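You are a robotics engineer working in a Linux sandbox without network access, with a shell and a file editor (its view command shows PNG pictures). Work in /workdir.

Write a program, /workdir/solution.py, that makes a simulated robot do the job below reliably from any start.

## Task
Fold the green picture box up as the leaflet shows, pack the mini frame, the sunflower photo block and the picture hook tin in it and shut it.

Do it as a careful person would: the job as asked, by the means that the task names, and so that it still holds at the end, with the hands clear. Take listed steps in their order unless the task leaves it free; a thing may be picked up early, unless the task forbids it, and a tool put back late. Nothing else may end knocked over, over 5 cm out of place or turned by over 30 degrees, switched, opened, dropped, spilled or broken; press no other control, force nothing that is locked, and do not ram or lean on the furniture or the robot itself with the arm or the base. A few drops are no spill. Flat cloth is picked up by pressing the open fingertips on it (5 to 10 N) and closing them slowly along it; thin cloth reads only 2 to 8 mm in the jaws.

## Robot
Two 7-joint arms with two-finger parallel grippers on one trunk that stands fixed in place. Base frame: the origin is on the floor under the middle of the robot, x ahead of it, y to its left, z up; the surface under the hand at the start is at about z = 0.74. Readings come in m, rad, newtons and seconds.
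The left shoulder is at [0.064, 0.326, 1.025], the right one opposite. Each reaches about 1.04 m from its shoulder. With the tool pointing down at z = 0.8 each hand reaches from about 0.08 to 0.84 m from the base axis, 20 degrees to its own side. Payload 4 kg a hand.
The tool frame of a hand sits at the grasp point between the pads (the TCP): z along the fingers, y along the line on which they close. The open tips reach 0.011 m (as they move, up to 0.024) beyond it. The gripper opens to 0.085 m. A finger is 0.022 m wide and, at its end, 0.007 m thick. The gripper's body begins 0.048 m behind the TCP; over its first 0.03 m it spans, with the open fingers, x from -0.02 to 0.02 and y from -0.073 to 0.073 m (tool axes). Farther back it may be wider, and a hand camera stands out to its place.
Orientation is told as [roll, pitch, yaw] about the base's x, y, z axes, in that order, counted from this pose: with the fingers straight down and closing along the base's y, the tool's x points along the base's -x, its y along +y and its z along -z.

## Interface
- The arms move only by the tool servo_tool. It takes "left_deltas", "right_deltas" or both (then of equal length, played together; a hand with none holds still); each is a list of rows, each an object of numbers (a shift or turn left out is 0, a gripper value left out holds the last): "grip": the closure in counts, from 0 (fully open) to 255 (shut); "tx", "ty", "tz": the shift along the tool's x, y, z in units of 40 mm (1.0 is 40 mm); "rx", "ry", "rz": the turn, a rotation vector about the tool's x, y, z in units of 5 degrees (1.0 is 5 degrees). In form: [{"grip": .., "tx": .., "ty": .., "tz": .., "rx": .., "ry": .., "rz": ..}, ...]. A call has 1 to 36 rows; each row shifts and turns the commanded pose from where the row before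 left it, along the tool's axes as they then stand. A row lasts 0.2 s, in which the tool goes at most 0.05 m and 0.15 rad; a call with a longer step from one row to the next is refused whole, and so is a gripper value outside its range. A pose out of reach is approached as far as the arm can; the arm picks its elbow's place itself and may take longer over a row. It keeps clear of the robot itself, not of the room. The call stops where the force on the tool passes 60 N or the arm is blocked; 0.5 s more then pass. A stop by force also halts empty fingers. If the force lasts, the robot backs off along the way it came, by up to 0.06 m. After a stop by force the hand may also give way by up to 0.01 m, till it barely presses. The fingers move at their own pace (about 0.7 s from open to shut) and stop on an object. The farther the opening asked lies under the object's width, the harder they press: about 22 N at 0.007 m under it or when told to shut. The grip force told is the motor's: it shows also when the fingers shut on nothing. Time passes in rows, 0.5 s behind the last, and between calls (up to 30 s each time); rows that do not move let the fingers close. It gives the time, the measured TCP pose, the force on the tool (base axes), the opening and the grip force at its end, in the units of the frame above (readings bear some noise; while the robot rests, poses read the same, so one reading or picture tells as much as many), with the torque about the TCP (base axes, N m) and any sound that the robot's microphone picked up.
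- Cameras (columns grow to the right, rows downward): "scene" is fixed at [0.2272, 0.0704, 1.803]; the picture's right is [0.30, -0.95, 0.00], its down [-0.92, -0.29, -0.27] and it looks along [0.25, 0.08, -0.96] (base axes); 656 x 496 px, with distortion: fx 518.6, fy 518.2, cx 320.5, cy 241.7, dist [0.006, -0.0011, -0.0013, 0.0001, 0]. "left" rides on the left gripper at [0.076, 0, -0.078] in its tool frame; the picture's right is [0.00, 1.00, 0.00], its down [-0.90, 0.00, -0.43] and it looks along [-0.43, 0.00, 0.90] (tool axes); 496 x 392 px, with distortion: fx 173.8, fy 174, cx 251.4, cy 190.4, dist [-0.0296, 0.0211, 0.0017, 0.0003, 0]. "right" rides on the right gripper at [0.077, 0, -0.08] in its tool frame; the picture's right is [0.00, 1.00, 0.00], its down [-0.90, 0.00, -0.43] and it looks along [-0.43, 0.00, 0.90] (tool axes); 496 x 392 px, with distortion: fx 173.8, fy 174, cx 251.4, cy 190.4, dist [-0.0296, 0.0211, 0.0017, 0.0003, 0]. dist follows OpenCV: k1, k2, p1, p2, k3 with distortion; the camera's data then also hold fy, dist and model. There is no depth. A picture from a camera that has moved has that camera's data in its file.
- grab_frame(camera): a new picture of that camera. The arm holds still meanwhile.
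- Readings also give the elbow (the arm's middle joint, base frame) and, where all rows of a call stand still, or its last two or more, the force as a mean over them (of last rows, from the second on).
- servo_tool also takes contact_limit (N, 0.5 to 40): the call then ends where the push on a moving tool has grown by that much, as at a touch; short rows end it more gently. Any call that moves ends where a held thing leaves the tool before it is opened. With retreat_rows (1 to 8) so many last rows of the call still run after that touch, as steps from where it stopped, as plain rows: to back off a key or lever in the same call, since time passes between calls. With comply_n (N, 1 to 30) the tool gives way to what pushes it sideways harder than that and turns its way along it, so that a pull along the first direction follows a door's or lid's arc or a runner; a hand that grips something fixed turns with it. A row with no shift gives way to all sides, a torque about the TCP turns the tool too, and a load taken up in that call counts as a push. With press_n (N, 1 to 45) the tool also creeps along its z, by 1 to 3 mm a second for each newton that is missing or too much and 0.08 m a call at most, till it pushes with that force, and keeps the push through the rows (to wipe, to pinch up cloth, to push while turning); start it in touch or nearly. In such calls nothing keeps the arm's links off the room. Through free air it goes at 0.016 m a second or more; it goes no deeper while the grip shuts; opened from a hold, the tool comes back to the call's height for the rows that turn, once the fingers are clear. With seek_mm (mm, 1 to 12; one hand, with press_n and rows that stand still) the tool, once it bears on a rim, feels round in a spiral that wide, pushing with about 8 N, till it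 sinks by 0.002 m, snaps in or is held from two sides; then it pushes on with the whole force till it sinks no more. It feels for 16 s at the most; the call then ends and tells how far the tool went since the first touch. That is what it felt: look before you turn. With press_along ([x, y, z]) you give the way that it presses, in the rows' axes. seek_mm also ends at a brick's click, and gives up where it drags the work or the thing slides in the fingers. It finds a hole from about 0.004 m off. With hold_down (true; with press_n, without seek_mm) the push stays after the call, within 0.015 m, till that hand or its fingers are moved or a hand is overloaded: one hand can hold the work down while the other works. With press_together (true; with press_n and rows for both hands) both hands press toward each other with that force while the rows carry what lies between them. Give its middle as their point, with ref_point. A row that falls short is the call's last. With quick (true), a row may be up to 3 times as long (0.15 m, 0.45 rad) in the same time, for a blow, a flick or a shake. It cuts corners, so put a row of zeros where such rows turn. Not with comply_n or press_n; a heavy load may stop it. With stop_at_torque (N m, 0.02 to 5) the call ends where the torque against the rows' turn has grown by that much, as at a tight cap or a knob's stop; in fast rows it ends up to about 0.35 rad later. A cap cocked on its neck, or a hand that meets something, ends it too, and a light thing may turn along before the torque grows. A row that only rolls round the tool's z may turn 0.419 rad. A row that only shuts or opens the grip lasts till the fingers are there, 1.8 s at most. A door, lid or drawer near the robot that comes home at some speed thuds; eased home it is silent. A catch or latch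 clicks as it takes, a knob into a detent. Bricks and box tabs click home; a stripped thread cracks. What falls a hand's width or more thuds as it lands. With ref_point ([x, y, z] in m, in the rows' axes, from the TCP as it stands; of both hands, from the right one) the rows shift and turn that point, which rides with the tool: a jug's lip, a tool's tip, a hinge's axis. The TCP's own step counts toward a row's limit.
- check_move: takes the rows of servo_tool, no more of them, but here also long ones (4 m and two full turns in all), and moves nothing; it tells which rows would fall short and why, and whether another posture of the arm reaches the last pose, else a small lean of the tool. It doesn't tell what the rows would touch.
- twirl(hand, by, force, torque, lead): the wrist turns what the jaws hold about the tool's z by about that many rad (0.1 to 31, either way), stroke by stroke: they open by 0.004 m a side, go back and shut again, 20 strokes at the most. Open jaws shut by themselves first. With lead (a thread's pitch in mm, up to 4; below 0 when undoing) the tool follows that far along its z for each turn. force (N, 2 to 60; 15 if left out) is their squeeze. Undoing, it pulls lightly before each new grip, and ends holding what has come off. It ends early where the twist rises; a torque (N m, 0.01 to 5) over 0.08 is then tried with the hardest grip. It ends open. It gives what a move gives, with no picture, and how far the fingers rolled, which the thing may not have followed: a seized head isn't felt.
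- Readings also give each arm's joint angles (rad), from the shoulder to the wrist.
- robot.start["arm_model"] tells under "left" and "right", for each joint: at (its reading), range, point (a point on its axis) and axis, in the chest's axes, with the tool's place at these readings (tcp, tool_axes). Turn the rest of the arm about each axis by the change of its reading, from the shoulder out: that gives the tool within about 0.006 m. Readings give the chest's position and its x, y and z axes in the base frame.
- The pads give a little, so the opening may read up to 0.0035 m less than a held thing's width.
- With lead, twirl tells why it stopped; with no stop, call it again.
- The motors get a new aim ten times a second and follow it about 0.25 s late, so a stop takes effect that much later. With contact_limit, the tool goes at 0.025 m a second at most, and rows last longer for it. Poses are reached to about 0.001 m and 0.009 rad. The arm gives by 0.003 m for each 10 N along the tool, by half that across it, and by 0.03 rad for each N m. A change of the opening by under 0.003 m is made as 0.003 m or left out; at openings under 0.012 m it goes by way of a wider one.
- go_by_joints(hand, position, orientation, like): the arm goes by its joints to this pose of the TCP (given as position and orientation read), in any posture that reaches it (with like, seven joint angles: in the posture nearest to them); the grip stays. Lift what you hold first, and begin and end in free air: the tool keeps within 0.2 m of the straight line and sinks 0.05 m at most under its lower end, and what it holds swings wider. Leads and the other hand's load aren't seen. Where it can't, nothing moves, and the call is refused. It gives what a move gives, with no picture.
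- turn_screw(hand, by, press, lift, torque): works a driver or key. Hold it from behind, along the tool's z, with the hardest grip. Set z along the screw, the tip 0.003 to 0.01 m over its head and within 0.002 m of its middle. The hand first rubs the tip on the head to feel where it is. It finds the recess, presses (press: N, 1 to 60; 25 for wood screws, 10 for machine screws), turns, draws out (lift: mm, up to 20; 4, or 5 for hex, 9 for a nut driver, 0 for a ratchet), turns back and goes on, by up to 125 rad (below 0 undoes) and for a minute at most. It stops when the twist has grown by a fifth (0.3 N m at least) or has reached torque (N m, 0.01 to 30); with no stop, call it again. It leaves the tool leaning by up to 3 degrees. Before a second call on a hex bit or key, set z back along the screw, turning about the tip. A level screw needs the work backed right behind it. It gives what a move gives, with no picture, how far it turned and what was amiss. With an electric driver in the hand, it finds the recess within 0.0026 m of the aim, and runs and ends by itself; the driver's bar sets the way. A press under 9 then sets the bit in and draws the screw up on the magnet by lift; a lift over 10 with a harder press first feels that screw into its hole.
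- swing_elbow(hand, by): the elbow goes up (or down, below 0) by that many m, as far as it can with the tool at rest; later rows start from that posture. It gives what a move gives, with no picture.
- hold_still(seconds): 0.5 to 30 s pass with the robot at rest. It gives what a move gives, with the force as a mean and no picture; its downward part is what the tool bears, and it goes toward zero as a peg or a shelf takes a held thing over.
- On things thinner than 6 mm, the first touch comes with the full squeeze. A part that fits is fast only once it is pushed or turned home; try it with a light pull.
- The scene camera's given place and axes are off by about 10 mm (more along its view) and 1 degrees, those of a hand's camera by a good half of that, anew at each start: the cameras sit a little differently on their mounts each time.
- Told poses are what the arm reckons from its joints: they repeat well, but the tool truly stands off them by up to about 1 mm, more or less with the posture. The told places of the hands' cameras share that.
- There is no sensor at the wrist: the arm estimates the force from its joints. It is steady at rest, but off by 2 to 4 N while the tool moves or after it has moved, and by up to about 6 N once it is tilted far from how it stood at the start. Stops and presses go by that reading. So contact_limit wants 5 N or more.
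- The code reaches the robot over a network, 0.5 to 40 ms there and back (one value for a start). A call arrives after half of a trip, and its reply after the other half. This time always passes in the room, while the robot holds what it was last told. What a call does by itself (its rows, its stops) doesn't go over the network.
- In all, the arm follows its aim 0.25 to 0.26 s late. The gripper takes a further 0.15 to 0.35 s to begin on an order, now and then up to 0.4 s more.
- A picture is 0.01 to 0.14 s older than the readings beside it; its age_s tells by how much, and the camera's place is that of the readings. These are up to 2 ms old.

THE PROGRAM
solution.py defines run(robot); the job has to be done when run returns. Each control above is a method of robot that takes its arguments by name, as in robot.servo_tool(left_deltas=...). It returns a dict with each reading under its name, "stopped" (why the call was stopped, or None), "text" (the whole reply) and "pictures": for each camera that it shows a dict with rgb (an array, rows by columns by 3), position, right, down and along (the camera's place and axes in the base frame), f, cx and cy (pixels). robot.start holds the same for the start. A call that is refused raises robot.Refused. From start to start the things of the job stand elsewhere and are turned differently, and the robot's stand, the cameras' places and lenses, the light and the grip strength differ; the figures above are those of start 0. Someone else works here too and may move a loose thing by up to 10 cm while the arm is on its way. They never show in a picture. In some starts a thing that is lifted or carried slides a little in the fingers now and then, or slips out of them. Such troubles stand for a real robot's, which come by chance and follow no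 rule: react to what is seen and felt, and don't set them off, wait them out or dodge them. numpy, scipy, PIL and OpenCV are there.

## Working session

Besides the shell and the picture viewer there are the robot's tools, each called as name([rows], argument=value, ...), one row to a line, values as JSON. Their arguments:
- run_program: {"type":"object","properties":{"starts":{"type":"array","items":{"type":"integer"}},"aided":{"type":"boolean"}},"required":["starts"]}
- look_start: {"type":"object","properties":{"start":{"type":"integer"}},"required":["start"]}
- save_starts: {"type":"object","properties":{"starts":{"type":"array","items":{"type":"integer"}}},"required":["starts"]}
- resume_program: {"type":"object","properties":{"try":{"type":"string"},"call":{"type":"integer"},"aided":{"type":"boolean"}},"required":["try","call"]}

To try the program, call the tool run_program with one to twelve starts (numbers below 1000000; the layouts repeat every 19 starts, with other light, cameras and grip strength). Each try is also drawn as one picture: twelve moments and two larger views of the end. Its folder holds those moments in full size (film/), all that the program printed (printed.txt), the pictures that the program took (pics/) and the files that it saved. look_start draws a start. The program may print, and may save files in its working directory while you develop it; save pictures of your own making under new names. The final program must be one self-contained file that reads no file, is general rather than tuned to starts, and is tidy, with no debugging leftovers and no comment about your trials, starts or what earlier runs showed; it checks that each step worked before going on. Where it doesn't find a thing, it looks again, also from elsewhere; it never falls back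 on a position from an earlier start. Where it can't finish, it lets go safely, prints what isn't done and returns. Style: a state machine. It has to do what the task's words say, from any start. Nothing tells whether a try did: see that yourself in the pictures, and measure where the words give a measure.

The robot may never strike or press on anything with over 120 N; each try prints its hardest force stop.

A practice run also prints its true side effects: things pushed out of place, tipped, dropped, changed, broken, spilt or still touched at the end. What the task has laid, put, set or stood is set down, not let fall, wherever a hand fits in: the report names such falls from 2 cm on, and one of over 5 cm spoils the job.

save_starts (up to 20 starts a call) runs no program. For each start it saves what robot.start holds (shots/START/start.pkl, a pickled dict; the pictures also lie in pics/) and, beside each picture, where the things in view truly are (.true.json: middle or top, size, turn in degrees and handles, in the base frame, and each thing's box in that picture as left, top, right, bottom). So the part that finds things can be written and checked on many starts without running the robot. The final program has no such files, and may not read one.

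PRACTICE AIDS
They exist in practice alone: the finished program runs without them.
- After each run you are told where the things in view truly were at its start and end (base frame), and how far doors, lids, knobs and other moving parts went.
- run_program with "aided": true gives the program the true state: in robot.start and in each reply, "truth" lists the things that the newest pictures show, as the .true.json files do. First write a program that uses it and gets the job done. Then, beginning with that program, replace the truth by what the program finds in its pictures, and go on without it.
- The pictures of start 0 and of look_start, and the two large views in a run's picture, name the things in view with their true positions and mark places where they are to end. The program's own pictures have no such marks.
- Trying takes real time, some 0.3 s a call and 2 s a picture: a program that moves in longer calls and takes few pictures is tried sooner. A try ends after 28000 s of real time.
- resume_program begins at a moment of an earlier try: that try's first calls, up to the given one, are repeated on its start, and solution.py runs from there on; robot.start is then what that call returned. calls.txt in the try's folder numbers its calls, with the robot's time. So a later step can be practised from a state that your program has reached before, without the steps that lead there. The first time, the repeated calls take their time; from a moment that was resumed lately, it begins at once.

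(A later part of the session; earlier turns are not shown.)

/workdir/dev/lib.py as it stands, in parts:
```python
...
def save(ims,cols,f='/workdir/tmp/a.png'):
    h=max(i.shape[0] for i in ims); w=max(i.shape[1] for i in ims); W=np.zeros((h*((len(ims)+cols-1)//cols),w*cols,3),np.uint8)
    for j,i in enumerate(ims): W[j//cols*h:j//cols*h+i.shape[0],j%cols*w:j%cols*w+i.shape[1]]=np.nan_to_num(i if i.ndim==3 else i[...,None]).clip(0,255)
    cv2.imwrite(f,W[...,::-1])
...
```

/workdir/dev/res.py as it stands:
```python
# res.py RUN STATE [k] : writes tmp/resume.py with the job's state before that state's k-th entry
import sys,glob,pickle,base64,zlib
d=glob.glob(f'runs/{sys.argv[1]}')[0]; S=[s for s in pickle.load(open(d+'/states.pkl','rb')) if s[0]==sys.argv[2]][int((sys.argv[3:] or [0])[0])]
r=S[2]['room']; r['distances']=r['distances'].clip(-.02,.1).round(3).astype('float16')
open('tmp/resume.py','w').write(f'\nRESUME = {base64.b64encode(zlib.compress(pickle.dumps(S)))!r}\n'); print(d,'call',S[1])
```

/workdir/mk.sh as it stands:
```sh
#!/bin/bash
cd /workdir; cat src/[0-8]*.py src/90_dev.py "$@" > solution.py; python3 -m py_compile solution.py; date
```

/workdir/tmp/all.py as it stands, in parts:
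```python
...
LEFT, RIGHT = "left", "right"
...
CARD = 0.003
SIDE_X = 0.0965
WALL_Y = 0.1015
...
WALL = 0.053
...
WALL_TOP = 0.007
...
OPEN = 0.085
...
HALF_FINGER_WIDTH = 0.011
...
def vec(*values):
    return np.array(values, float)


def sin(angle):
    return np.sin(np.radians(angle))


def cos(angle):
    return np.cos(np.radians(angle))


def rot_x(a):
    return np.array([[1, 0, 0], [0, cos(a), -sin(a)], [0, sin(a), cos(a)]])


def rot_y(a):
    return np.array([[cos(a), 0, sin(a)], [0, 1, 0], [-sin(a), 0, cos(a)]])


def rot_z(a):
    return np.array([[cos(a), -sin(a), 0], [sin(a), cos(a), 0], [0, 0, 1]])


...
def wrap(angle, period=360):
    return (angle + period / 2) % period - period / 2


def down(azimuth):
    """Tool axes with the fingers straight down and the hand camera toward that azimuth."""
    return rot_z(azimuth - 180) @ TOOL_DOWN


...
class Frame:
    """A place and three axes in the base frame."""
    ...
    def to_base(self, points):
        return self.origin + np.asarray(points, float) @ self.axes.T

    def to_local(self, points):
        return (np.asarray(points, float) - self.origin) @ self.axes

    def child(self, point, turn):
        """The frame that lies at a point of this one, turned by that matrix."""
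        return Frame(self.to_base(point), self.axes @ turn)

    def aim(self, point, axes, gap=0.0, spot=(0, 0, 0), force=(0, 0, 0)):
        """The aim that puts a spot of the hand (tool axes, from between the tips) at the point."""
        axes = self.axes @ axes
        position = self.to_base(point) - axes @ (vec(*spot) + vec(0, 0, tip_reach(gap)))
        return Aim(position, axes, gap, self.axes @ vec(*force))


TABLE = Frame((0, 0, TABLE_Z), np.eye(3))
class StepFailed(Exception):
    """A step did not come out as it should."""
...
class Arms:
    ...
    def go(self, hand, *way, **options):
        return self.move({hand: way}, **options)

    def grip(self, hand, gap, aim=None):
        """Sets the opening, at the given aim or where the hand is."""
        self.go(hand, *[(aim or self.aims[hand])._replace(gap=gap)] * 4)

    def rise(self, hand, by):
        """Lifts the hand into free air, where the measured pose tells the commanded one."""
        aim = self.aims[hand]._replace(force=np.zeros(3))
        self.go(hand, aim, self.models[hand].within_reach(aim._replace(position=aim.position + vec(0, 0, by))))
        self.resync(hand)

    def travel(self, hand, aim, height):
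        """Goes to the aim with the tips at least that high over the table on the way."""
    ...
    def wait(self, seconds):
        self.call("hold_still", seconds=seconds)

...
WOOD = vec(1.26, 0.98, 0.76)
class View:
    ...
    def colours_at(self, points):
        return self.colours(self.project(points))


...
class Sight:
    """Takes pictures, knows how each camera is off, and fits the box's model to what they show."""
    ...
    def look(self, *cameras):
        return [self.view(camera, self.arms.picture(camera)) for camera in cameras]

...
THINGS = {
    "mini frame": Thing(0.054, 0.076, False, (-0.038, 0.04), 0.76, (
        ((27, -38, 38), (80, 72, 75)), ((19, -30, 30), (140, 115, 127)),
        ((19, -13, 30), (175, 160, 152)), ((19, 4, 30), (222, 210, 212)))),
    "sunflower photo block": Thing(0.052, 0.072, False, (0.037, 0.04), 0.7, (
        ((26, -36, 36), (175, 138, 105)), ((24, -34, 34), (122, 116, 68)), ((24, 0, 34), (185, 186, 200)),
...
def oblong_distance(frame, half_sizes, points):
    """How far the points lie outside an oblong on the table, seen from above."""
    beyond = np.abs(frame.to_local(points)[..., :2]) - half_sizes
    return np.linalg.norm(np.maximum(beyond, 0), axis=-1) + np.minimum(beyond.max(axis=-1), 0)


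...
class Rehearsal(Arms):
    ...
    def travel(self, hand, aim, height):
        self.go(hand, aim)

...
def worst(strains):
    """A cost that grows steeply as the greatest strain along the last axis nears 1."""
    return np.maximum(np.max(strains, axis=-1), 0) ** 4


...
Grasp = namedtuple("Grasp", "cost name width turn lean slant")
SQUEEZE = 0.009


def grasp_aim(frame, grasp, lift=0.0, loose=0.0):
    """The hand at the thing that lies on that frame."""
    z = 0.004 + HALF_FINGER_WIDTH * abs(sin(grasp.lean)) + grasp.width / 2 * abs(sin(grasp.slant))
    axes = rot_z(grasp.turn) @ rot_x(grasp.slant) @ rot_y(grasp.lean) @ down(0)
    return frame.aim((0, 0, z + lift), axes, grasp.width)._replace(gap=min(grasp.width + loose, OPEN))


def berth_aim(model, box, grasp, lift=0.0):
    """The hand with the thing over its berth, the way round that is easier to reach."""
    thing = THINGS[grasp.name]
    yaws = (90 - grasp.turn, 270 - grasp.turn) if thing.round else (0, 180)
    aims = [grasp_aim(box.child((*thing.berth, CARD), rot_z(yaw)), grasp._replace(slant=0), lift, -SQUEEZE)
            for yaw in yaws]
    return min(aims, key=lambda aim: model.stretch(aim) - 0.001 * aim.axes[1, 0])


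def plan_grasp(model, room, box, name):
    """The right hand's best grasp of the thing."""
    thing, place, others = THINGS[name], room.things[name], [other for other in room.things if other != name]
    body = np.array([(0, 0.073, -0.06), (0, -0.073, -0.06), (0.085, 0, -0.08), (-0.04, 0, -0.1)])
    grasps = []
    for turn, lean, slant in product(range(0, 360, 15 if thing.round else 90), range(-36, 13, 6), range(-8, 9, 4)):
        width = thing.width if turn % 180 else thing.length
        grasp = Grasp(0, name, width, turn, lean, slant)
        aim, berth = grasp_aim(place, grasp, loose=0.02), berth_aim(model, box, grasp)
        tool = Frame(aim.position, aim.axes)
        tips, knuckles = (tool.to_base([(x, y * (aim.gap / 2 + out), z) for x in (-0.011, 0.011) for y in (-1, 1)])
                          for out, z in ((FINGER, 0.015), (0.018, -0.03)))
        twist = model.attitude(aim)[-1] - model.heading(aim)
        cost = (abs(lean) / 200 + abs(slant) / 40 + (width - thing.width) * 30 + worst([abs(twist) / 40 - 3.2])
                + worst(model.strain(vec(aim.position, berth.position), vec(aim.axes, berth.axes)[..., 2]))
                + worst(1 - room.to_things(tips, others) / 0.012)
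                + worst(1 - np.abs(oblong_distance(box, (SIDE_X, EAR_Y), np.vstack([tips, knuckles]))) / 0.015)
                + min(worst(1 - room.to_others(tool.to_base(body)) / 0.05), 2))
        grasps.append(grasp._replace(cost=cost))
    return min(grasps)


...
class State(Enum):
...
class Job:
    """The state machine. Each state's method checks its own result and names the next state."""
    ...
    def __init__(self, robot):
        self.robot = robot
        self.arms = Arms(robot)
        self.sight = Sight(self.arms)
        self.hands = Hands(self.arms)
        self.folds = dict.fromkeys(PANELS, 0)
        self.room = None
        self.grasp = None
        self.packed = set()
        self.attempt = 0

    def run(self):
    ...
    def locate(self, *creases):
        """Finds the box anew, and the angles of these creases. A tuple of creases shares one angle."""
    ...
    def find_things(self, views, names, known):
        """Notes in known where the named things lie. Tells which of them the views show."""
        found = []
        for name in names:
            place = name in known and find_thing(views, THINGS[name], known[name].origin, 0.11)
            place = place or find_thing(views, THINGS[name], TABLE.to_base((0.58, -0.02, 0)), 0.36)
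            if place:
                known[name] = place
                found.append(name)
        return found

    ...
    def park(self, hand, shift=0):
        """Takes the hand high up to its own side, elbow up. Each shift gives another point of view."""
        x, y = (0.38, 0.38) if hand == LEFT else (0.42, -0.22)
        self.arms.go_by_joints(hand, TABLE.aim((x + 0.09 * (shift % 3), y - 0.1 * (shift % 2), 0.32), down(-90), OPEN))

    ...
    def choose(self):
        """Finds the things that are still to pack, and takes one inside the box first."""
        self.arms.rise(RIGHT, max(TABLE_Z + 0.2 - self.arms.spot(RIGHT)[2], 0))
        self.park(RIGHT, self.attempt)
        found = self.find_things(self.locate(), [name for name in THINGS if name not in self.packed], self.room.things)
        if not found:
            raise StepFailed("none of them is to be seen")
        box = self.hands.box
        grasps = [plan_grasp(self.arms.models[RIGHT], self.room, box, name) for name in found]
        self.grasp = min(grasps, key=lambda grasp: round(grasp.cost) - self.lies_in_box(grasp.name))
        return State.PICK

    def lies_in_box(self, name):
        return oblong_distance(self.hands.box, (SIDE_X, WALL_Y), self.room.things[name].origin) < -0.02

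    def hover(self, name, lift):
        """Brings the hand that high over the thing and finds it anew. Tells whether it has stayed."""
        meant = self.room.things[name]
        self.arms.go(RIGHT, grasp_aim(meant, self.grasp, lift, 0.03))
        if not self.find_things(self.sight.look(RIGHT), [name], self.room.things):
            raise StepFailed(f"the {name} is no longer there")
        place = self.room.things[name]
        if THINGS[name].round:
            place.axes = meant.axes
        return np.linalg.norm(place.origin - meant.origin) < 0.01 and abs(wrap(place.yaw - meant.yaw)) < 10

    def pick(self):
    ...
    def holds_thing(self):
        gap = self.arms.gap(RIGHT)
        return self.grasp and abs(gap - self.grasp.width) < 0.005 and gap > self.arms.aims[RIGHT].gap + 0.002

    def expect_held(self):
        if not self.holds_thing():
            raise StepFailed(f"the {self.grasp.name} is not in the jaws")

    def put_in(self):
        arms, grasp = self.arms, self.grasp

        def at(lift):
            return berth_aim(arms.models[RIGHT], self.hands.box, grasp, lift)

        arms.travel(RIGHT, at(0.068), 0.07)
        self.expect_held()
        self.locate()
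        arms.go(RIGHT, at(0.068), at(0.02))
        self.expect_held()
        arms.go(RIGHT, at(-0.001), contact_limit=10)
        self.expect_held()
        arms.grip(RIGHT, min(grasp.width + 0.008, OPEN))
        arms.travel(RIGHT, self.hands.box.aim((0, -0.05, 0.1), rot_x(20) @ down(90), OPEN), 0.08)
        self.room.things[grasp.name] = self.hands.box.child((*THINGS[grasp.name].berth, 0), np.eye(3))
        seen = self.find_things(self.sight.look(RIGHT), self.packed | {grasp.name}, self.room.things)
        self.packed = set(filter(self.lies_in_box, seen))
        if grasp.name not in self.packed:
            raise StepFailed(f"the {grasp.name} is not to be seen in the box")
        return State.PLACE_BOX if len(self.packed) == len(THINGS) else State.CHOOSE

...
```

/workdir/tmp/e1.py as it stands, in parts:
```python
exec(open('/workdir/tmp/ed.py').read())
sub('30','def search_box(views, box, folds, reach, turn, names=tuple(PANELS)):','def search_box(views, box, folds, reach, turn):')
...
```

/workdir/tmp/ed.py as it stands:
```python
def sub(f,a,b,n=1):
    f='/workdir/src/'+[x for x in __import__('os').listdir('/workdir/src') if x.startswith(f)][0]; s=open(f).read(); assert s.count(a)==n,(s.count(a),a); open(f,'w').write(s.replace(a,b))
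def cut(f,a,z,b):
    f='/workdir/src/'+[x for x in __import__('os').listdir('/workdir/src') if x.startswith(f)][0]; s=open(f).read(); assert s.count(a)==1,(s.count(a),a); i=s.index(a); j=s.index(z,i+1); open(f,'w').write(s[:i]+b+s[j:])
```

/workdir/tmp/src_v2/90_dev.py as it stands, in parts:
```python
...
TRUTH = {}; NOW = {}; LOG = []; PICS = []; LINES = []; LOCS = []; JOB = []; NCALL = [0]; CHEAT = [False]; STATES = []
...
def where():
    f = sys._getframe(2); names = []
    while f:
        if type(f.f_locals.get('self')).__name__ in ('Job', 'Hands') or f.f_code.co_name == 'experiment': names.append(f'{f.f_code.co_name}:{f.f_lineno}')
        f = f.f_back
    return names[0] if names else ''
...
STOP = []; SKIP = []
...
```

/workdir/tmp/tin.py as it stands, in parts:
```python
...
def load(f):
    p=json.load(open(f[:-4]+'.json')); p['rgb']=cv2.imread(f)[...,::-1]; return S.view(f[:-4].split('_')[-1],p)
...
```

```bash
cd /workdir && python3 dev/res.py 058_start31 CHOOSE && cat > tmp/x1.py <<'E'

def experiment(j):
    A=j.arms; M=A.models[RIGHT]; rng=np.random.default_rng(1)
    def tp(n): t=TRUTH[n]; return Frame((*t['centre'][:2],.74),rot_z(t['yaw']))
    j.park(RIGHT); j.locate()
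    for n in THINGS:
        for k,off in enumerate((0.022,-0.012,0.008,-0.022,0.015,-0.016,None)):
            j.room.things={m:tp(m) for m in THINGS}; place=tp(n); box=j.hands.box
            g=j.grasp=plan_grasp(M,j.room,box,n)
            A.travel(RIGHT,grasp_aim(place,g,0.06,0.03),0.15); j.sight.look(RIGHT)
            if abs(TRUTH[n]['centre'][2]-.7495)>.004 or off is None: A.rise(RIGHT,.1); break
            A.go(RIGHT,grasp_aim(place,g,0.02,0.02),contact_limit=10); j.sight.look(RIGHT); place=tp(n)
            if A.go(RIGHT,grasp_aim(place,g,0.02,0.02),grasp_aim(place,g,0,0.02),contact_limit=10): print('met',g); A.rise(RIGHT,.1); break
            A.grip(RIGHT,g.width-SQUEEZE)
            b=berth_aim(M,box,g,0.068); y0=THINGS[n].berth[1]
            def at(y,gap=None): return b._replace(position=b.position+box.axes[:,1]*(y-y0),gap=gap or b.gap)
            A.travel(RIGHT,at(-.1+off-.02),0.07)
            A.go(RIGHT,at(-.1+off)); A.go(RIGHT,at(-.1+off,g.width+.01),at(-.1+off,g.width+.01),at(-.1+off,g.width+.01))
            A.rise(RIGHT,.12); A.grip(RIGHT,OPEN); j.park(RIGHT,k%3); j.locate()
            t=TRUTH[n]; print(n,off,round(g.cost,1),'->',j.hands.box.to_local(t['centre']).round(3),t['yaw'],t['tilt'],t['foot_top_z'])
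E
./mk.sh tmp/resume.py tmp/x1.py
```

```text
runs/058_start31 call 242
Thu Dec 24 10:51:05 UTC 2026
```

resume_program(try="058_start31", call=242, aided=true)

```text
start 31: the program ran to its end; ended at 793 s after 103 calls; force stops 0; side effects: none; picture: runs/065_start31/film.png
truly, at the start (base frame, m): green picture box middle [0.598, 0.225, 0.741], turned 26.0 degrees; mini frame middle [0.654, -0.105, 0.748], turned 11.0 degrees; green picture box inside top [0.598, 0.226, 0.743], turned 26.0 degrees; sunflower photo block middle [0.495, -0.104, 0.748], turned -10.0 degrees; picture hook tin middle [0.459, -0.009, 0.748], turned 38.0 degrees; green picture box left side middle [0.487, 0.171, 0.741], turned to 0.0 degrees (shut 90.0, open 0.0); green picture box left back ear middle [0.432, 0.286, 0.741], turned to 0.0 degrees (shut 90.0, open 0.0); green picture box back wall middle [0.543, 0.34, 0.741], turned to -0.0 degrees (shut 90.0, open 0.0); mantel clock middle [0.75, -0.345, 0.809], turned -90.0 degrees; green picture box left front ear middle [0.543, 0.057, 0.741], turned to -0.0 degrees (shut 90.0, open 0.0); green picture box front wall middle [0.654, 0.109, 0.741], turned to -0.0 degrees (shut 90.0, open 0.0); green picture box wall top middle [0.667, 0.082, 0.741], turned to -0.0 degrees (shut 90.0, open 0.0); green picture box left lid wing middle [0.386, 0.406, 0.741], turned to 0.0 degrees (shut 90.0, open 0.0); green picture box right side middle [0.709, 0.278, 0.741], turned to 0.0 degrees (shut 90.0, open 0.0); green picture box lid middle [0.49, 0.451, 0.741], turned to 0.0 degrees (shut 90.0, open 0.0); green picture box right back ear middle [0.654, 0.393, 0.741], turned to 0.0 degrees (shut 90.0, open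 0.0)
truly, at the end (base frame, m): green picture box middle [0.525, 0.222, 0.741], turned -1.0 degrees; mini frame middle [0.485, 0.158, 0.775], turned -1.0 degrees; green picture box inside top [0.525, 0.224, 0.743], turned -1.0 degrees; sunflower photo block middle [0.561, 0.149, 0.777], turned -1.0 degrees; picture hook tin middle [0.521, 0.098, 0.765], turned 95.0 degrees; green picture box wall top middle [0.523, 0.123, 0.795], turned to 88.3 degrees (shut 90.0, open 0.0); green picture box front wall middle [0.523, 0.12, 0.768], turned to 89.5 degrees (shut 90.0, open 0.0); green picture box lid flap middle [0.529, 0.421, 0.97], turned to 56.1 degrees (shut 90.0, open 0.0); green picture box left lid wing middle [0.435, 0.384, 0.872], turned to 87.0 degrees (shut 90.0, open 0.0); green picture box left side middle [0.428, 0.224, 0.768], turned to 89.2 degrees (shut 90.0, open 0.0); green picture box right side middle [0.621, 0.22, 0.768], turned to 89.2 degrees (shut 90.0, open 0.0); green picture box lid middle [0.528, 0.401, 0.862], turned to 36.6 degrees (shut 90.0, open 0.0); green picture box left back ear middle [0.459, 0.32, 0.768], turned to 92.5 degrees (shut 90.0, open 0.0); green picture box right back ear middle [0.594, 0.319, 0.768], turned to 89.1 degrees (shut 90.0, open 0.0); green picture box back wall middle [0.527, 0.346, 0.756], turned to 33.5 degrees (shut 90.0, open 0.0); green picture box right lid wing middle [0.619, 0.38, 0.872], turned to 93.3 degrees (shut 90.0, open 0.0)
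truly, parts that move: green picture box left side turns from 90 (shut) to 0 (open) degrees: 0 at the start, 0 to 144.1 on the way, 89.2 at the end; green picture box left back ear turns from 90 (shut) to 0 (open) degrees: 0 at the start, -21.9 to 157.2 on the way, 92.5 at the end; green picture box back wall turns from 90 (shut) to 0 (open) degrees: -0 at the start, -0.6 to 82.4 on the way, 33.5 at the end; green picture box left front ear turns from 90 (shut) to 0 (open) degrees: -0 at the start, -22 to 146.6 on the way, 89.6 at the end; green picture box front wall turns from 90 (shut) to 0 (open) degrees: -0 at the start, -0 to 93 on the way, 89.5 at the end; green picture box wall top turns from 90 (shut) to 0 (open) degrees: -0 at the start, -0 to 91.3 on the way, 88.3 at the end; green picture box left lid wing turns from 90 (shut) to 0 (open) degrees: 0 at the start, -0.7 to 156.4 on the way, 87 at the end; green picture box right side turns from 90 (shut) to 0 (open) degrees: 0 at the start, 0 to 145.4 on the way, 89.2 at the end
mini frame 0.022 0.1 -> [-0.038 -0.072  0.038] -1.0 53 [0.742, 0.813]
sunflower photo block 0.022 0.1 -> [ 0.038 -0.073  0.037] -1.0 56 [0.742, 0.811]
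picture hook tin 0.022 0.0 -> [ 0.015 -0.011  0.011] 80.0 0 [0.743, 0.759]
picture hook tin -0.012 0.1 -> [-0.009 -0.152  0.008] -173.0 180 [0.74, 0.756]
picture hook tin 0.008 0.0 -> [-0.007 -0.168  0.008] -43.0 0 [0.74, 0.756]
picture hook tin -0.022 0.0 -> [-0.    -0.125  0.025] 95.0 81 [0.738, 0.792]
final Ns=89 Fs=89 NF=90 FF=90 NB=92 FB=89 fw=90 wt=88 iw=91 bw=34 lid=37 Nw=87 Fw=93 fl=56
```

```bash
cd /workdir && export OMP_NUM_THREADS=1 OPENBLAS_NUM_THREADS=1; cat > tmp/q1.py <<'E'
exec(open('dev/lib.py').read())
P=pickle.load(open('runs/065_start31/pics.pkl','rb'))
sel=[p for p in P if p[1]!='left']
print(len(sel))
idx=[4,6,9,11,14,18,19,20,21,26,27,28]
save([cv2.resize(sel[i][3]['rgb'],(496,392)) for i in idx],4)
E
python3 tmp/q1.py
```

```text
29
```

View /workdir/tmp/a.png

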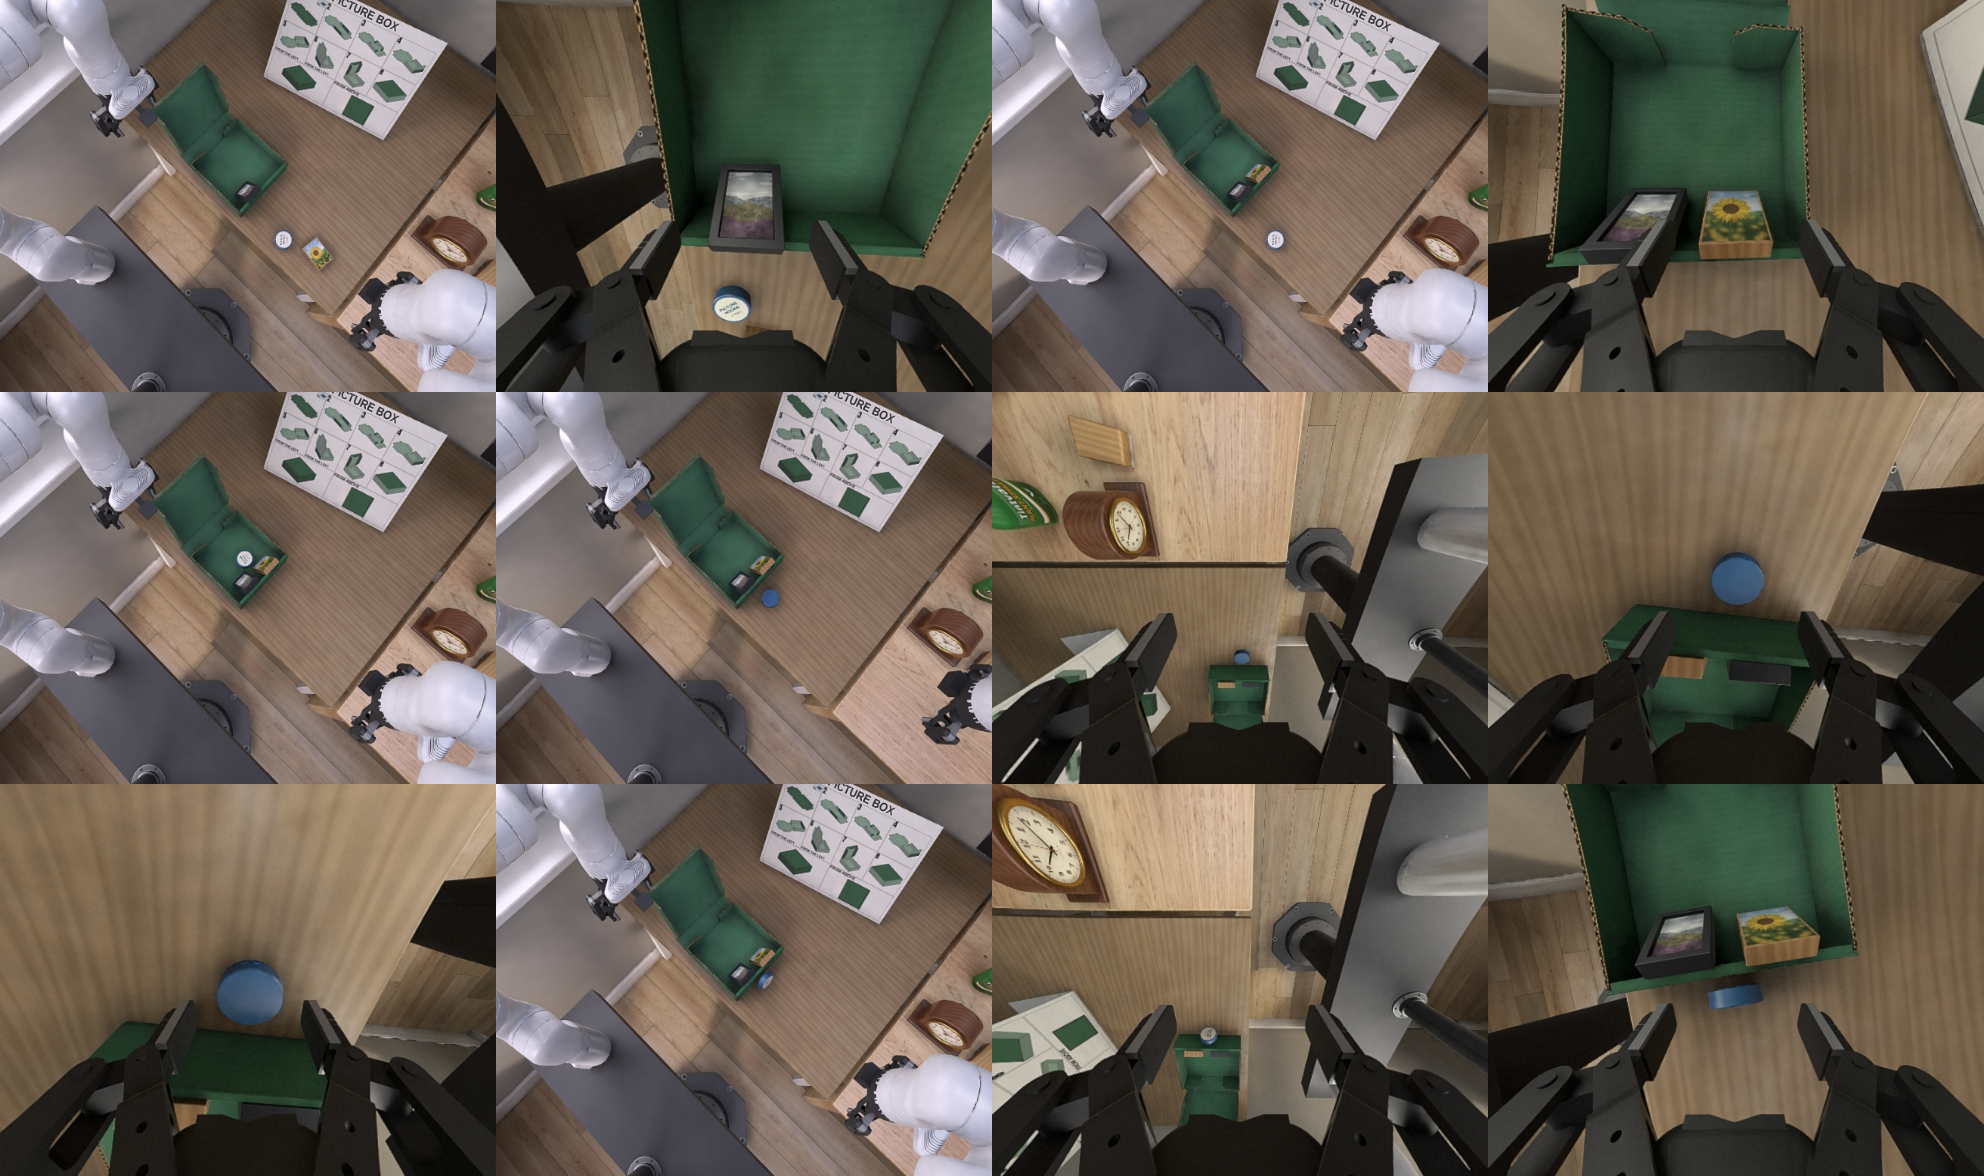

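```bash
cd /workdir && export OMP_NUM_THREADS=1 OPENBLAS_NUM_THREADS=1; cp -r src tmp/src_v3; cat > src/32_things.py <<'E'


# ---------------------------------------------------------------- the things to pack

# A berth is the thing's place in the box. A sketch of its top is painted patch over patch, in
# mm from its middle: an oblong as (half width, lowest y, highest y), a disc as (radius, middle).
# Its back has one plain colour.
Thing = namedtuple("Thing", "width length round berth back least_likeness sketch")
THING_HEIGHT = 0.016
THINGS = {
    "mini frame": Thing(0.054, 0.076, False, (-0.038, 0.04), (62, 60, 62), 0.76, (
        ((27, -38, 38), (80, 72, 75)), ((19, -30, 30), (140, 115, 127)),
        ((19, -13, 30), (175, 160, 152)), ((19, 4, 30), (222, 210, 212)))),
    "sunflower photo block": Thing(0.052, 0.072, False, (0.037, 0.04), (185, 140, 90), 0.7, (
        ((26, -36, 36), (175, 138, 105)), ((24, -34, 34), (122, 116, 68)), ((24, 0, 34), (185, 186, 200)),
        ((16, (-3, 4)), (222, 178, 80)), ((7, (-3, 4)), (132, 96, 58)))),
    "picture hook tin": Thing(0.051, 0.051, True, (0, -0.032), (75, 110, 160), 0.7, (
        ((25.5, (0, 0)), (95, 105, 122)), ((22, (0, 0)), (247, 230, 218)), ((14, -3, 12), (209, 198, 193)))),
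}
GROUNDS = ((42, 82, 55), 115 * WOOD)


def face_down(thing, ground):
    """The thing with a sketch of its back on a ground of that colour."""
    outline = thing.sketch[0][0]
    around = (outline[0] + 9, (0, 0)) if thing.round else np.add(outline, (9, -9, 9))
    return thing._replace(least_likeness=0.8, sketch=((around, ground), (outline, thing.back)))


def slopes(box, thing):
    """The frames under the thing as it may lean on the box's front wall, inside or outside."""
    for way, tilt in product((1, -1), range(42, 91, 6)):
        foot = min(WALL + CARD, thing.length * sin(tilt)) * cos(tilt) / sin(tilt)
        out = (WALL_TOP + CARD) / 2 + foot - thing.length / 2 * cos(tilt)
        yield box.child((0, WALL_TOP / 2 - WALL_Y + way * out, thing.length / 2 * sin(tilt)), rot_x(-way * tilt))


def paint(thing, yaw, cell):
    """The thing's sketch, turned by yaw on a grid, and which cells it covers."""
    half = int((thing.length * 0.62 + 0.01) / cell)
    x, y = 1000 * cell * np.mgrid[-half:half + 1, -half:half + 1]
    x, y = x * cos(yaw) + y * sin(yaw), y * cos(yaw) - x * sin(yaw)
    picture, covers = np.zeros((*x.shape, 3)) + thing.sketch[0][1], []
    for (size, *where), colour in thing.sketch:
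        if len(where) == 1:
            depth = size - np.hypot(x - where[0][0], y - where[0][1])
        else:
            depth = np.min([size - abs(x), y - where[0], where[1] - y], axis=0)
        covers.append(np.clip(0.5 + depth / 2.5, 0, 1))
        picture += covers[-1][..., None] * (colour - picture)
    return picture, np.float32(covers[0])


def contrasts(colours):
    """Brightness, redness and yellowness, on a scale that the light does not change."""
    red, green, blue = np.log(np.moveaxis(colours, -1, 0) + 20)
    return np.float32([(red + green + blue) / 2, 2 * (red - green), red / 2 + green / 2 - blue])


def match_thing(view, thing, bed, reach, cell, yaws):
    """Where on the bed's plane the view is most like the thing's sketch, and how like (1 at most)."""
    x, y = cell * np.mgrid[-(reach // cell):reach // cell + 1, -(reach // cell):reach // cell + 1]
    grid = bed.to_base(np.stack([x, y, 0 * x], axis=-1))
    colours = view.colours_at(grid + THING_HEIGHT * bed.axes[:, 2])
    unseen = np.float32(np.isnan(colours[..., 0]))
    resting = np.abs(grid[..., 2] - bed.origin[2]) < 0.01
    layers = contrasts(cv2.GaussianBlur(np.nan_to_num(colours), (0, 0), 0.001 / cell))
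    found = []
    for yaw in yaws:
        picture, weights = paint(thing, yaw, cell)
        weights /= weights.sum()
        sketch = contrasts(picture)
        sketch -= np.sum(sketch * weights, axis=(1, 2), keepdims=True)
        overlap = sum(cv2.filter2D(layer, -1, part * weights) for layer, part in zip(layers, sketch))
        variance = (cv2.filter2D(np.sum(layers ** 2, axis=0), -1, weights)
                    - sum(cv2.filter2D(layer, -1, weights) ** 2 for layer in layers))
        expected = np.sum(sketch ** 2 * weights)
        faded = np.clip(variance / expected, 0.25, 1)
        likeness = 2 * np.sqrt(faded) * overlap / (variance + faded * expected)
        likeness *= resting & (cv2.filter2D(unseen, -1, weights) < 0.01)
        found.append((Frame(grid.reshape(-1, 3)[likeness.argmax()], bed.axes @ rot_z(yaw)), likeness.max()))
    return max(found, key=lambda entry: entry[1])


def find_thing(views, thing, middle, reach, fell_near=None):
    """The frame under the thing, with x across its width; None if no view shows it there.

    Right at the middle, where the thing is expected, a weaker likeness will do. If it fell near
    the box, it may also lie face down or lean on the front wall.
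    """
    flat = TABLE.child((*middle[:2], 0), np.eye(3))
    guesses, found = [(thing, flat, reach)], []
    if fell_near:
        guesses += [(face_down(thing, ground), flat, reach) for ground in GROUNDS]
        guesses += [(thing, slope, SIDE_X) for slope in slopes(fell_near, thing)]
    for view, (look, bed, span) in product(views, guesses):
        eye = bed.to_local(view.eye.origin)
        if bed is flat or eye[2] > 0.35 * np.linalg.norm(eye):
            place, _ = match_thing(view, look, bed, span + 0.05, 0.003, range(0, 360, 90 if thing.round else 15))
            place, likeness = match_thing(view, look, place, 0.06, 0.001, range(-10, 11, 2))
            found.append((place, likeness - look.least_likeness))
    place, margin = max(found, key=lambda entry: entry[1])
    return place if margin + 0.14 * (np.linalg.norm(place.origin - middle) < 0.012) > 0 else None
E
cat > tmp/q2.py <<'E'
exec(open('dev/lib.py').read())
def table(view,thing,box,middle,reach):
    flat = TABLE.child((*middle[:2], 0), np.eye(3))
    G=[('up',thing,flat,reach)]+[(k,face_down(thing,g),flat,reach) for k,g in zip(('dG','dW'),GROUNDS)]+[('sl',thing,s,SIDE_X) for s in slopes(box,thing)]
    R={}
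    for k,look,bed,span in G:
        eye = bed.to_local(view.eye.origin)
        if bed is flat or eye[2] > 0.35 * np.linalg.norm(eye):
            place, _ = match_thing(view, look, bed, span + 0.05, 0.003, range(0, 360, 90 if thing.round else 15))
            place, l = match_thing(view, look, place, 0.06, 0.001, range(-10, 11, 2))
            if l>R.get(k,(0,-1))[1]: R[k]=place,l
    return R
if __name__=='__main__':
  d=glob.glob('runs/'+sys.argv[1]+'*')[0]
  P=pickle.load(open(d+'/pics.pkl','rb')); s=[s for s in pickle.load(open(glob.glob('runs/'+sys.argv[2])[0]+'/states.pkl','rb'))][-1][2]
  S=Sight(None); S.mounts=s['mounts']; S.balances=s['balances']; L=pickle.load(open(d+'/locs.pkl','rb'))
  for i,p in enumerate(P):
    if p[1]=='left': continue
    box=Frame(*[l for l in L if l['pics'][0]<=i][-1]['after'][0]); v=S.view(p[1],p[3])
    for n,th in THINGS.items():
        t=p[4].get(n)
        if not t or (t['tilt']<5 and len(sys.argv)<4): continue
        t0=time.time(); R=table(v,th,box,vec(.58,-.02),.36)
        print(i,p[1],n[:4],t['tilt'],' '.join(f"{k} {l:.2f}({np.linalg.norm(pl.to_base((0,0,.008))-t['centre'])*1000:.0f}{'/%d'%np.degrees(np.arccos(pl.axes[2,2])) if k=='sl' else ''})" for k,(pl,l) in R.items()),f'{time.time()-t0:.1f}s', v.colours_at(np.array([t['centre']])+(0,0,.008))[0].round() if t['tilt']>170 else '')
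E
python3 tmp/q2.py 065 058_start31
```

```text
5 scene mini 53 up 0.72(157) dG 0.48(77) dW 0.65(423) sl 0.91(11/54) 7.3s 
7 right mini 53 up 0.70(161) dG 0.49(52) dW 0.68(211) sl 0.42(92/84) 7.4s 
8 right mini 53 up 0.83(31) dG 0.29(124) dW 0.50(133) sl 0.86(1/59) 6.6s 
9 right mini 53 up 0.65(406) dG 0.19(189) dW 0.52(409) sl 0.50(187/48) 6.2s 
10 right mini 53 up 0.65(169) dG 0.18(189) dW 0.52(362) sl 0.44(201/59) 6.2s 
11 scene mini 53 up 0.72(158) dG 0.51(68) dW 0.65(423) sl 0.92(11/54) 6.5s 
11 scene sunf 56 up 0.64(299) dG 0.65(30) dW 0.48(255) sl 0.76(7/54) 6.5s 
13 right mini 53 up 0.69(156) dG 0.51(106) dW 0.66(192) sl 0.41(91/84) 6.0s 
13 right sunf 56 up 0.61(435) dG 0.64(54) dW 0.41(233) sl 0.55(187/54) 6.1s 
14 right mini 53 up 0.72(34) dG 0.42(209) dW 0.56(204) sl 0.82(7/54) 5.9s 
14 right sunf 56 up 0.60(286) dG 0.48(106) dW 0.43(117) sl 0.83(1/59) 5.9s 
15 right mini 53 up 0.63(382) dG 0.25(72) dW 0.46(170) sl 0.54(86/84) 6.2s 
15 right sunf 56 up 0.66(316) dG 0.41(258) dW 0.34(208) sl 0.59(193/90) 6.3s 
16 right mini 53 up 0.62(489) dG 0.20(105) dW 0.47(313) sl 0.49(87/42) 6.2s 
16 right sunf 56 up 0.60(171) dG 0.38(159) dW 0.36(460) sl 0.49(163/42) 7.0s 
17 scene mini 47 up 0.66(425) dG 0.53(73) dW 0.65(424) sl 0.93(8/48) 6.7s 
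17 scene sunf 55 up 0.64(299) dG 0.67(30) dW 0.48(255) sl 0.75(7/54) 6.5s 
19 right mini 47 up 0.66(84) dG 0.41(225) dW 0.66(211) sl 0.43(119/42) 6.9s 
19 right sunf 55 up 0.61(339) dG 0.54(65) dW 0.41(235) sl 0.58(188/59) 6.8s 
20 right mini 47 up 0.68(28) dG 0.42(191) dW 0.60(154) sl 0.80(6/59) 6.7s 
20 right sunf 55 up 0.66(31) dG 0.51(223) dW 0.45(124) sl 0.88(1/59) 6.4s 
21 right mini 47 up 0.63(75) dG 0.24(196) dW 0.46(97) sl 0.65(24/90) 6.2s 
21 right sunf 55 up 0.57(159) dG 0.48(38) dW 0.48(126) sl 0.72(2/59) 6.1s 
22 scene mini 46 up 0.41(513) dG 0.51(73) dW 0.65(424) sl 0.93(7/48) 6.5s 
22 scene sunf 55 up 0.64(299) dG 0.65(30) dW 0.49(260) sl 0.76(7/54) 6.6s 
22 scene pict 180 up 0.52(97) dG 0.68(490) dW 0.91(1) sl 0.63(99/48) 2.4s [ 59.  88. 124.]
24 right mini 46 up 0.66(391) dG 0.56(54) dW 0.63(211) sl 0.50(113/42) 6.2s 
24 right sunf 55 up 0.67(404) dG 0.67(66) dW 0.40(524) sl 0.54(71/78) 5.9s 
24 right pict 180 up 0.48(400) dG 0.50(1) dW 0.55(10) sl 0.37(118/84) 2.1s [ 77.  96. 126.]
25 right mini 46 up 0.71(301) dG 0.52(51) dW 0.56(267) sl 0.60(117/78) 5.8s 
25 right sunf 55 up 0.59(212) dG 0.52(58) dW 0.28(401) sl 0.63(100/54) 6.0s 
25 right pict 180 up 0.52(328) dG 0.51(332) dW 0.84(2) sl 0.51(150/54) 2.2s [ 63.  86. 119.]
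26 right mini 46 up 0.68(163) dG 0.41(155) dW 0.46(304) sl 0.52(102/42) 6.2s 
26 right sunf 55 up 0.62(157) dG 0.38(98) dW 0.35(235) sl 0.57(107/42) 6.1s 
26 right pict 180 up 0.49(130) dG 0.46(196) dW 0.73(3) sl 0.39(86/42) 2.2s [ 74.  88. 111.]
27 scene mini 46 up 0.73(105) dG 0.53(73) dW 0.65(424) sl 0.93(7/48) 6.8s 
27 scene sunf 55 up 0.57(625) dG 0.66(30) dW 0.49(263) sl 0.78(7/54) 6.4s 
29 right mini 46 up 0.73(110) dG 0.51(83) dW 0.60(246) sl 0.53(104/42) 6.0s 
29 right sunf 55 up 0.67(401) dG 0.66(52) dW 0.40(564) sl 0.51(168/90) 6.2s 
30 right mini 46 up 0.70(106) dG 0.45(61) dW 0.52(110) sl 0.53(95/48) 6.0s 
30 right sunf 55 up 0.64(263) dG 0.53(54) dW 0.38(331) sl 0.59(171/54) 6.0s 
31 right mini 46 up 0.71(114) dG 0.40(175) dW 0.53(194) sl 0.54(86/42) 6.7s 
31 right sunf 55 up 0.61(209) dG 0.47(137) dW 0.36(308) sl 0.57(187/90) 6.5s 
32 scene mini 46 up 0.66(425) dG 0.46(158) dW 0.65(424) sl 0.93(7/48) 6.8s 
32 scene sunf 55 up 0.64(299) dG 0.66(30) dW 0.48(255) sl 0.78(6/54) 6.7s 
32 scene pict 81 up 0.52(76) dG 0.48(76) dW 0.32(372) sl 0.64(79/48) 2.5s 
34 right mini 46 up 0.66(291) dG 0.52(102) dW 0.69(205) sl 0.57(80/54) 6.2s 
34 right sunf 55 up 0.62(266) dG 0.66(53) dW 0.42(236) sl 0.57(188/54) 6.3s 
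34 right pict 81 up 0.63(18) dG 0.52(17) dW 0.35(84) sl 0.81(10/78) 2.3s 
35 right mini 46 up 0.68(31) dG 0.42(91) dW 0.53(278) sl 0.86(9/48) 6.4s 
35 right sunf 55 up 0.62(220) dG 0.67(30) dW 0.42(74) sl 0.79(2/59) 6.2s 
35 right pict 81 up 0.55(155) dG 0.51(79) dW 0.31(115) sl 0.61(80/42) 2.1s 
```

```bash
cd /workdir && cat > tmp/e.py <<'E'
exec(open('/workdir/tmp/ed.py').read())
sub('32','(75, 110, 160)','(66, 92, 128)')
sub('55','''    """The hand at the thing that lies on that frame."""
    z = 0.004 + HALF_FINGER_WIDTH * abs(sin(grasp.lean)) + grasp.width / 2 * abs(sin(grasp.slant))
    axes = rot_z(grasp.turn) @ rot_x(grasp.slant) @ rot_y(grasp.lean) @ down(0)
    return frame.aim((0, 0, z + lift), axes, grasp.width)._replace(gap=min(grasp.width + loose, OPEN))
''','''    """The hand at the thing that lies on that frame, or lifted along the two faces that it grips."""
    z = 0.004 + HALF_FINGER_WIDTH * abs(sin(grasp.lean)) + grasp.width / 2 * abs(sin(grasp.slant))
    axes = rot_z(grasp.turn) @ rot_x(grasp.slant) @ rot_y(grasp.lean) @ down(0)
    up = rot_z(grasp.turn) @ (frame.axes[2] @ rot_z(grasp.turn) * (1, 0, 1))
    return frame.aim((0, 0, z) + lift * up, axes, grasp.width)._replace(gap=min(grasp.width + loose, OPEN))
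''')
sub('55','''    aims = [grasp_aim(box.child((*thing.berth, CARD), rot_z(yaw)), grasp._replace(slant=0), lift, -SQUEEZE)
            for yaw in yaws]
''','''    grasp = grasp._replace(lean=max(grasp.lean, -MOST_LEAN), slant=0)
    aims = [grasp_aim(box.child((*thing.berth, CARD), rot_z(yaw)), grasp, lift, -SQUEEZE) for yaw in yaws]
''')
sub('55','SQUEEZE = 0.009\n','SQUEEZE = 0.009\nMOST_LEAN = 36\n')
sub('55','range(-36, 13, 6)','range(-54, 13, 6)')
sub('55','''        cost = (abs(lean) / 200 + abs(slant) / 40 + (width - thing.width) * 30 + worst([abs(twist) / 40 - 3.2])
''','''        tilt, skew = np.degrees([np.arccos(min(-aim.axes[2, 2], 1)), np.arcsin(np.clip(aim.axes[2, 1], -1, 1))])
        cost = (abs(lean) / 200 + max(abs(slant), abs(skew)) / 40 + (width - thing.width) * 30
                + worst([abs(twist) / 40 - 3.2]) + worst([(tilt - MOST_LEAN) / 5])
''')
sub('60','''        self.packed = set()
        self.attempt = 0
''','''        self.packed, self.fallen = set(), set()
        self.attempt = 0
''')
sub('60','''            place = name in known and find_thing(views, THINGS[name], known[name].origin, 0.11)
            place = place or find_thing(views, THINGS[name], TABLE.to_base((0.58, -0.02, 0)), 0.36)
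''','''            fell_near = self.hands.box if name in self.fallen else None
            place = name in known and find_thing(views, THINGS[name], known[name].origin, 0.11, fell_near)
            place = place or find_thing(views, THINGS[name], TABLE.to_base((0.58, -0.02, 0)), 0.36, fell_near)
''')
sub('60','''        found = self.find_things(self.locate(), [name for name in THINGS if name not in self.packed], self.room.things)
        if not found:
            raise StepFailed("none of them is to be seen")
''','''        wanted = [name for name in THINGS if name not in self.packed]
        for name in self.fallen - self.packed:
            self.room.things.pop(name, None)
        found = self.find_things(self.locate(), wanted, self.room.things)
        for name in wanted:
            if name not in found and (not found or name in self.fallen and self.attempt < 4):
                raise StepFailed(f"the {name} is not to be seen")
''')
sub('60','''and takes one inside the box first''','''and takes one that has fallen first''')
sub('60','round(grasp.cost) - self.lies_in_box(grasp.name))','round(grasp.cost) - 3 * (grasp.name in self.fallen))')
sub('60','''        return oblong_distance(self.hands.box, (SIDE_X, WALL_Y), self.room.things[name].origin) < -0.02
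''','''        place = self.room.things[name]
        return place.axes[2, 2] > 0.9 and oblong_distance(self.hands.box, (SIDE_X, WALL_Y), place.origin) < -0.02
''')
sub('60','''        if THINGS[name].round:
            place.axes = meant.axes
        return np.linalg.norm(place.origin - meant.origin) < 0.01 and abs(wrap(place.yaw - meant.yaw)) < 10
''','''        alike = [place.axes @ rot_z(turn) for turn in range(0, 360, 1 if THINGS[name].round else 180)]
        turns = np.degrees(Rotation.from_matrix(meant.axes.T @ alike).magnitude())
        place.axes = alike[turns.argmin()]
        return np.linalg.norm(place.origin - meant.origin) < 0.01 and turns.min() < 10
''')
sub('60','''        if not self.holds_thing():
            raise''','''        if not self.holds_thing():
            self.fallen.add(self.grasp.name)
            raise''')
sub('60','''        arms.travel(RIGHT, at(0.068), 0.07)
''','''        arms.travel(RIGHT, at(0.068), 0.07 + TABLE.to_local(self.room.things[grasp.name].origin)[2])
''')
sub('60','''        self.packed = set(filter(self.lies_in_box, seen))
''','''        lying = set(filter(self.lies_in_box, seen))
        self.packed, self.fallen = lying, self.fallen | laid - lying
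''')
sub('60','''        seen = self.find_things(self.sight.look(RIGHT), self.packed | {grasp.name}, self.room.things)
''','''        laid = self.packed | {grasp.name}
        seen = self.find_things(self.sight.look(RIGHT), laid, self.room.things)
''')
E
python3 tmp/e.py; cat > tmp/x2.py <<'E'

DROPS={'mini frame':[(0.022,0),(-0.02,1),(0.0,1)],'sunflower photo block':[(0.008,0),(-0.022,0),(-0.01,1)],'picture hook tin':[(-0.022,0),(-0.012,0),(0.012,0)]}
_put=Job.put_in
def put_in(j):
    A=j.arms; g=j.grasp; n=g.name; M=A.models[RIGHT]; box=j.hands.box
    print('  holds',n[:4],[round(float(x),2) for x in g[2:]],'cost',round(g.cost,1))
    r=_put(j); t=TRUTH[n]; print('  laid',box.to_local(t['centre']).round(3),t['tilt'])
    if not DROPS[n]: return r
    off,moving=DROPS[n].pop(0); j.packed.discard(n); j.pick(); g=j.grasp
    b=berth_aim(M,box,g,0.068); y0=THINGS[n].berth[1]; tw=RNG.uniform(-50,50)*moving
    def at(y,gap=None): return b._replace(position=b.position+box.axes[:,1]*(y-y0),gap=gap or b.gap,axes=rot_z(tw)@b.axes)
    A.travel(RIGHT,at(-.1+off-(.12 if moving else .02)),0.07); w=g.width+.01
    if moving: A.go(RIGHT,at(-.1+off-.05),at(-.1+off+.06,w))
    else: A.go(RIGHT,at(-.1+off)); A.go(RIGHT,*[at(-.1+off,w)]*3)
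    A.wait(.5); j.sight.look('scene',RIGHT); t=TRUTH[n]; print(n,off,moving,'->',box.to_local(t['centre']).round(3),t['yaw'],t['tilt'])
    for k in [k for k in VIS[0]]: VIS[0][k]=0
    j.expect_held()
Job.put_in=put_in
VIS=[]; _C=Counter
def Counter(): VIS.append(_C()); return VIS[-1]
RNG=np.random.default_rng(2)
STOP.append(State.PLACE_BOX)
E
./mk.sh tmp/resume.py tmp/x2.py
```

```text
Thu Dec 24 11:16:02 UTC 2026
```

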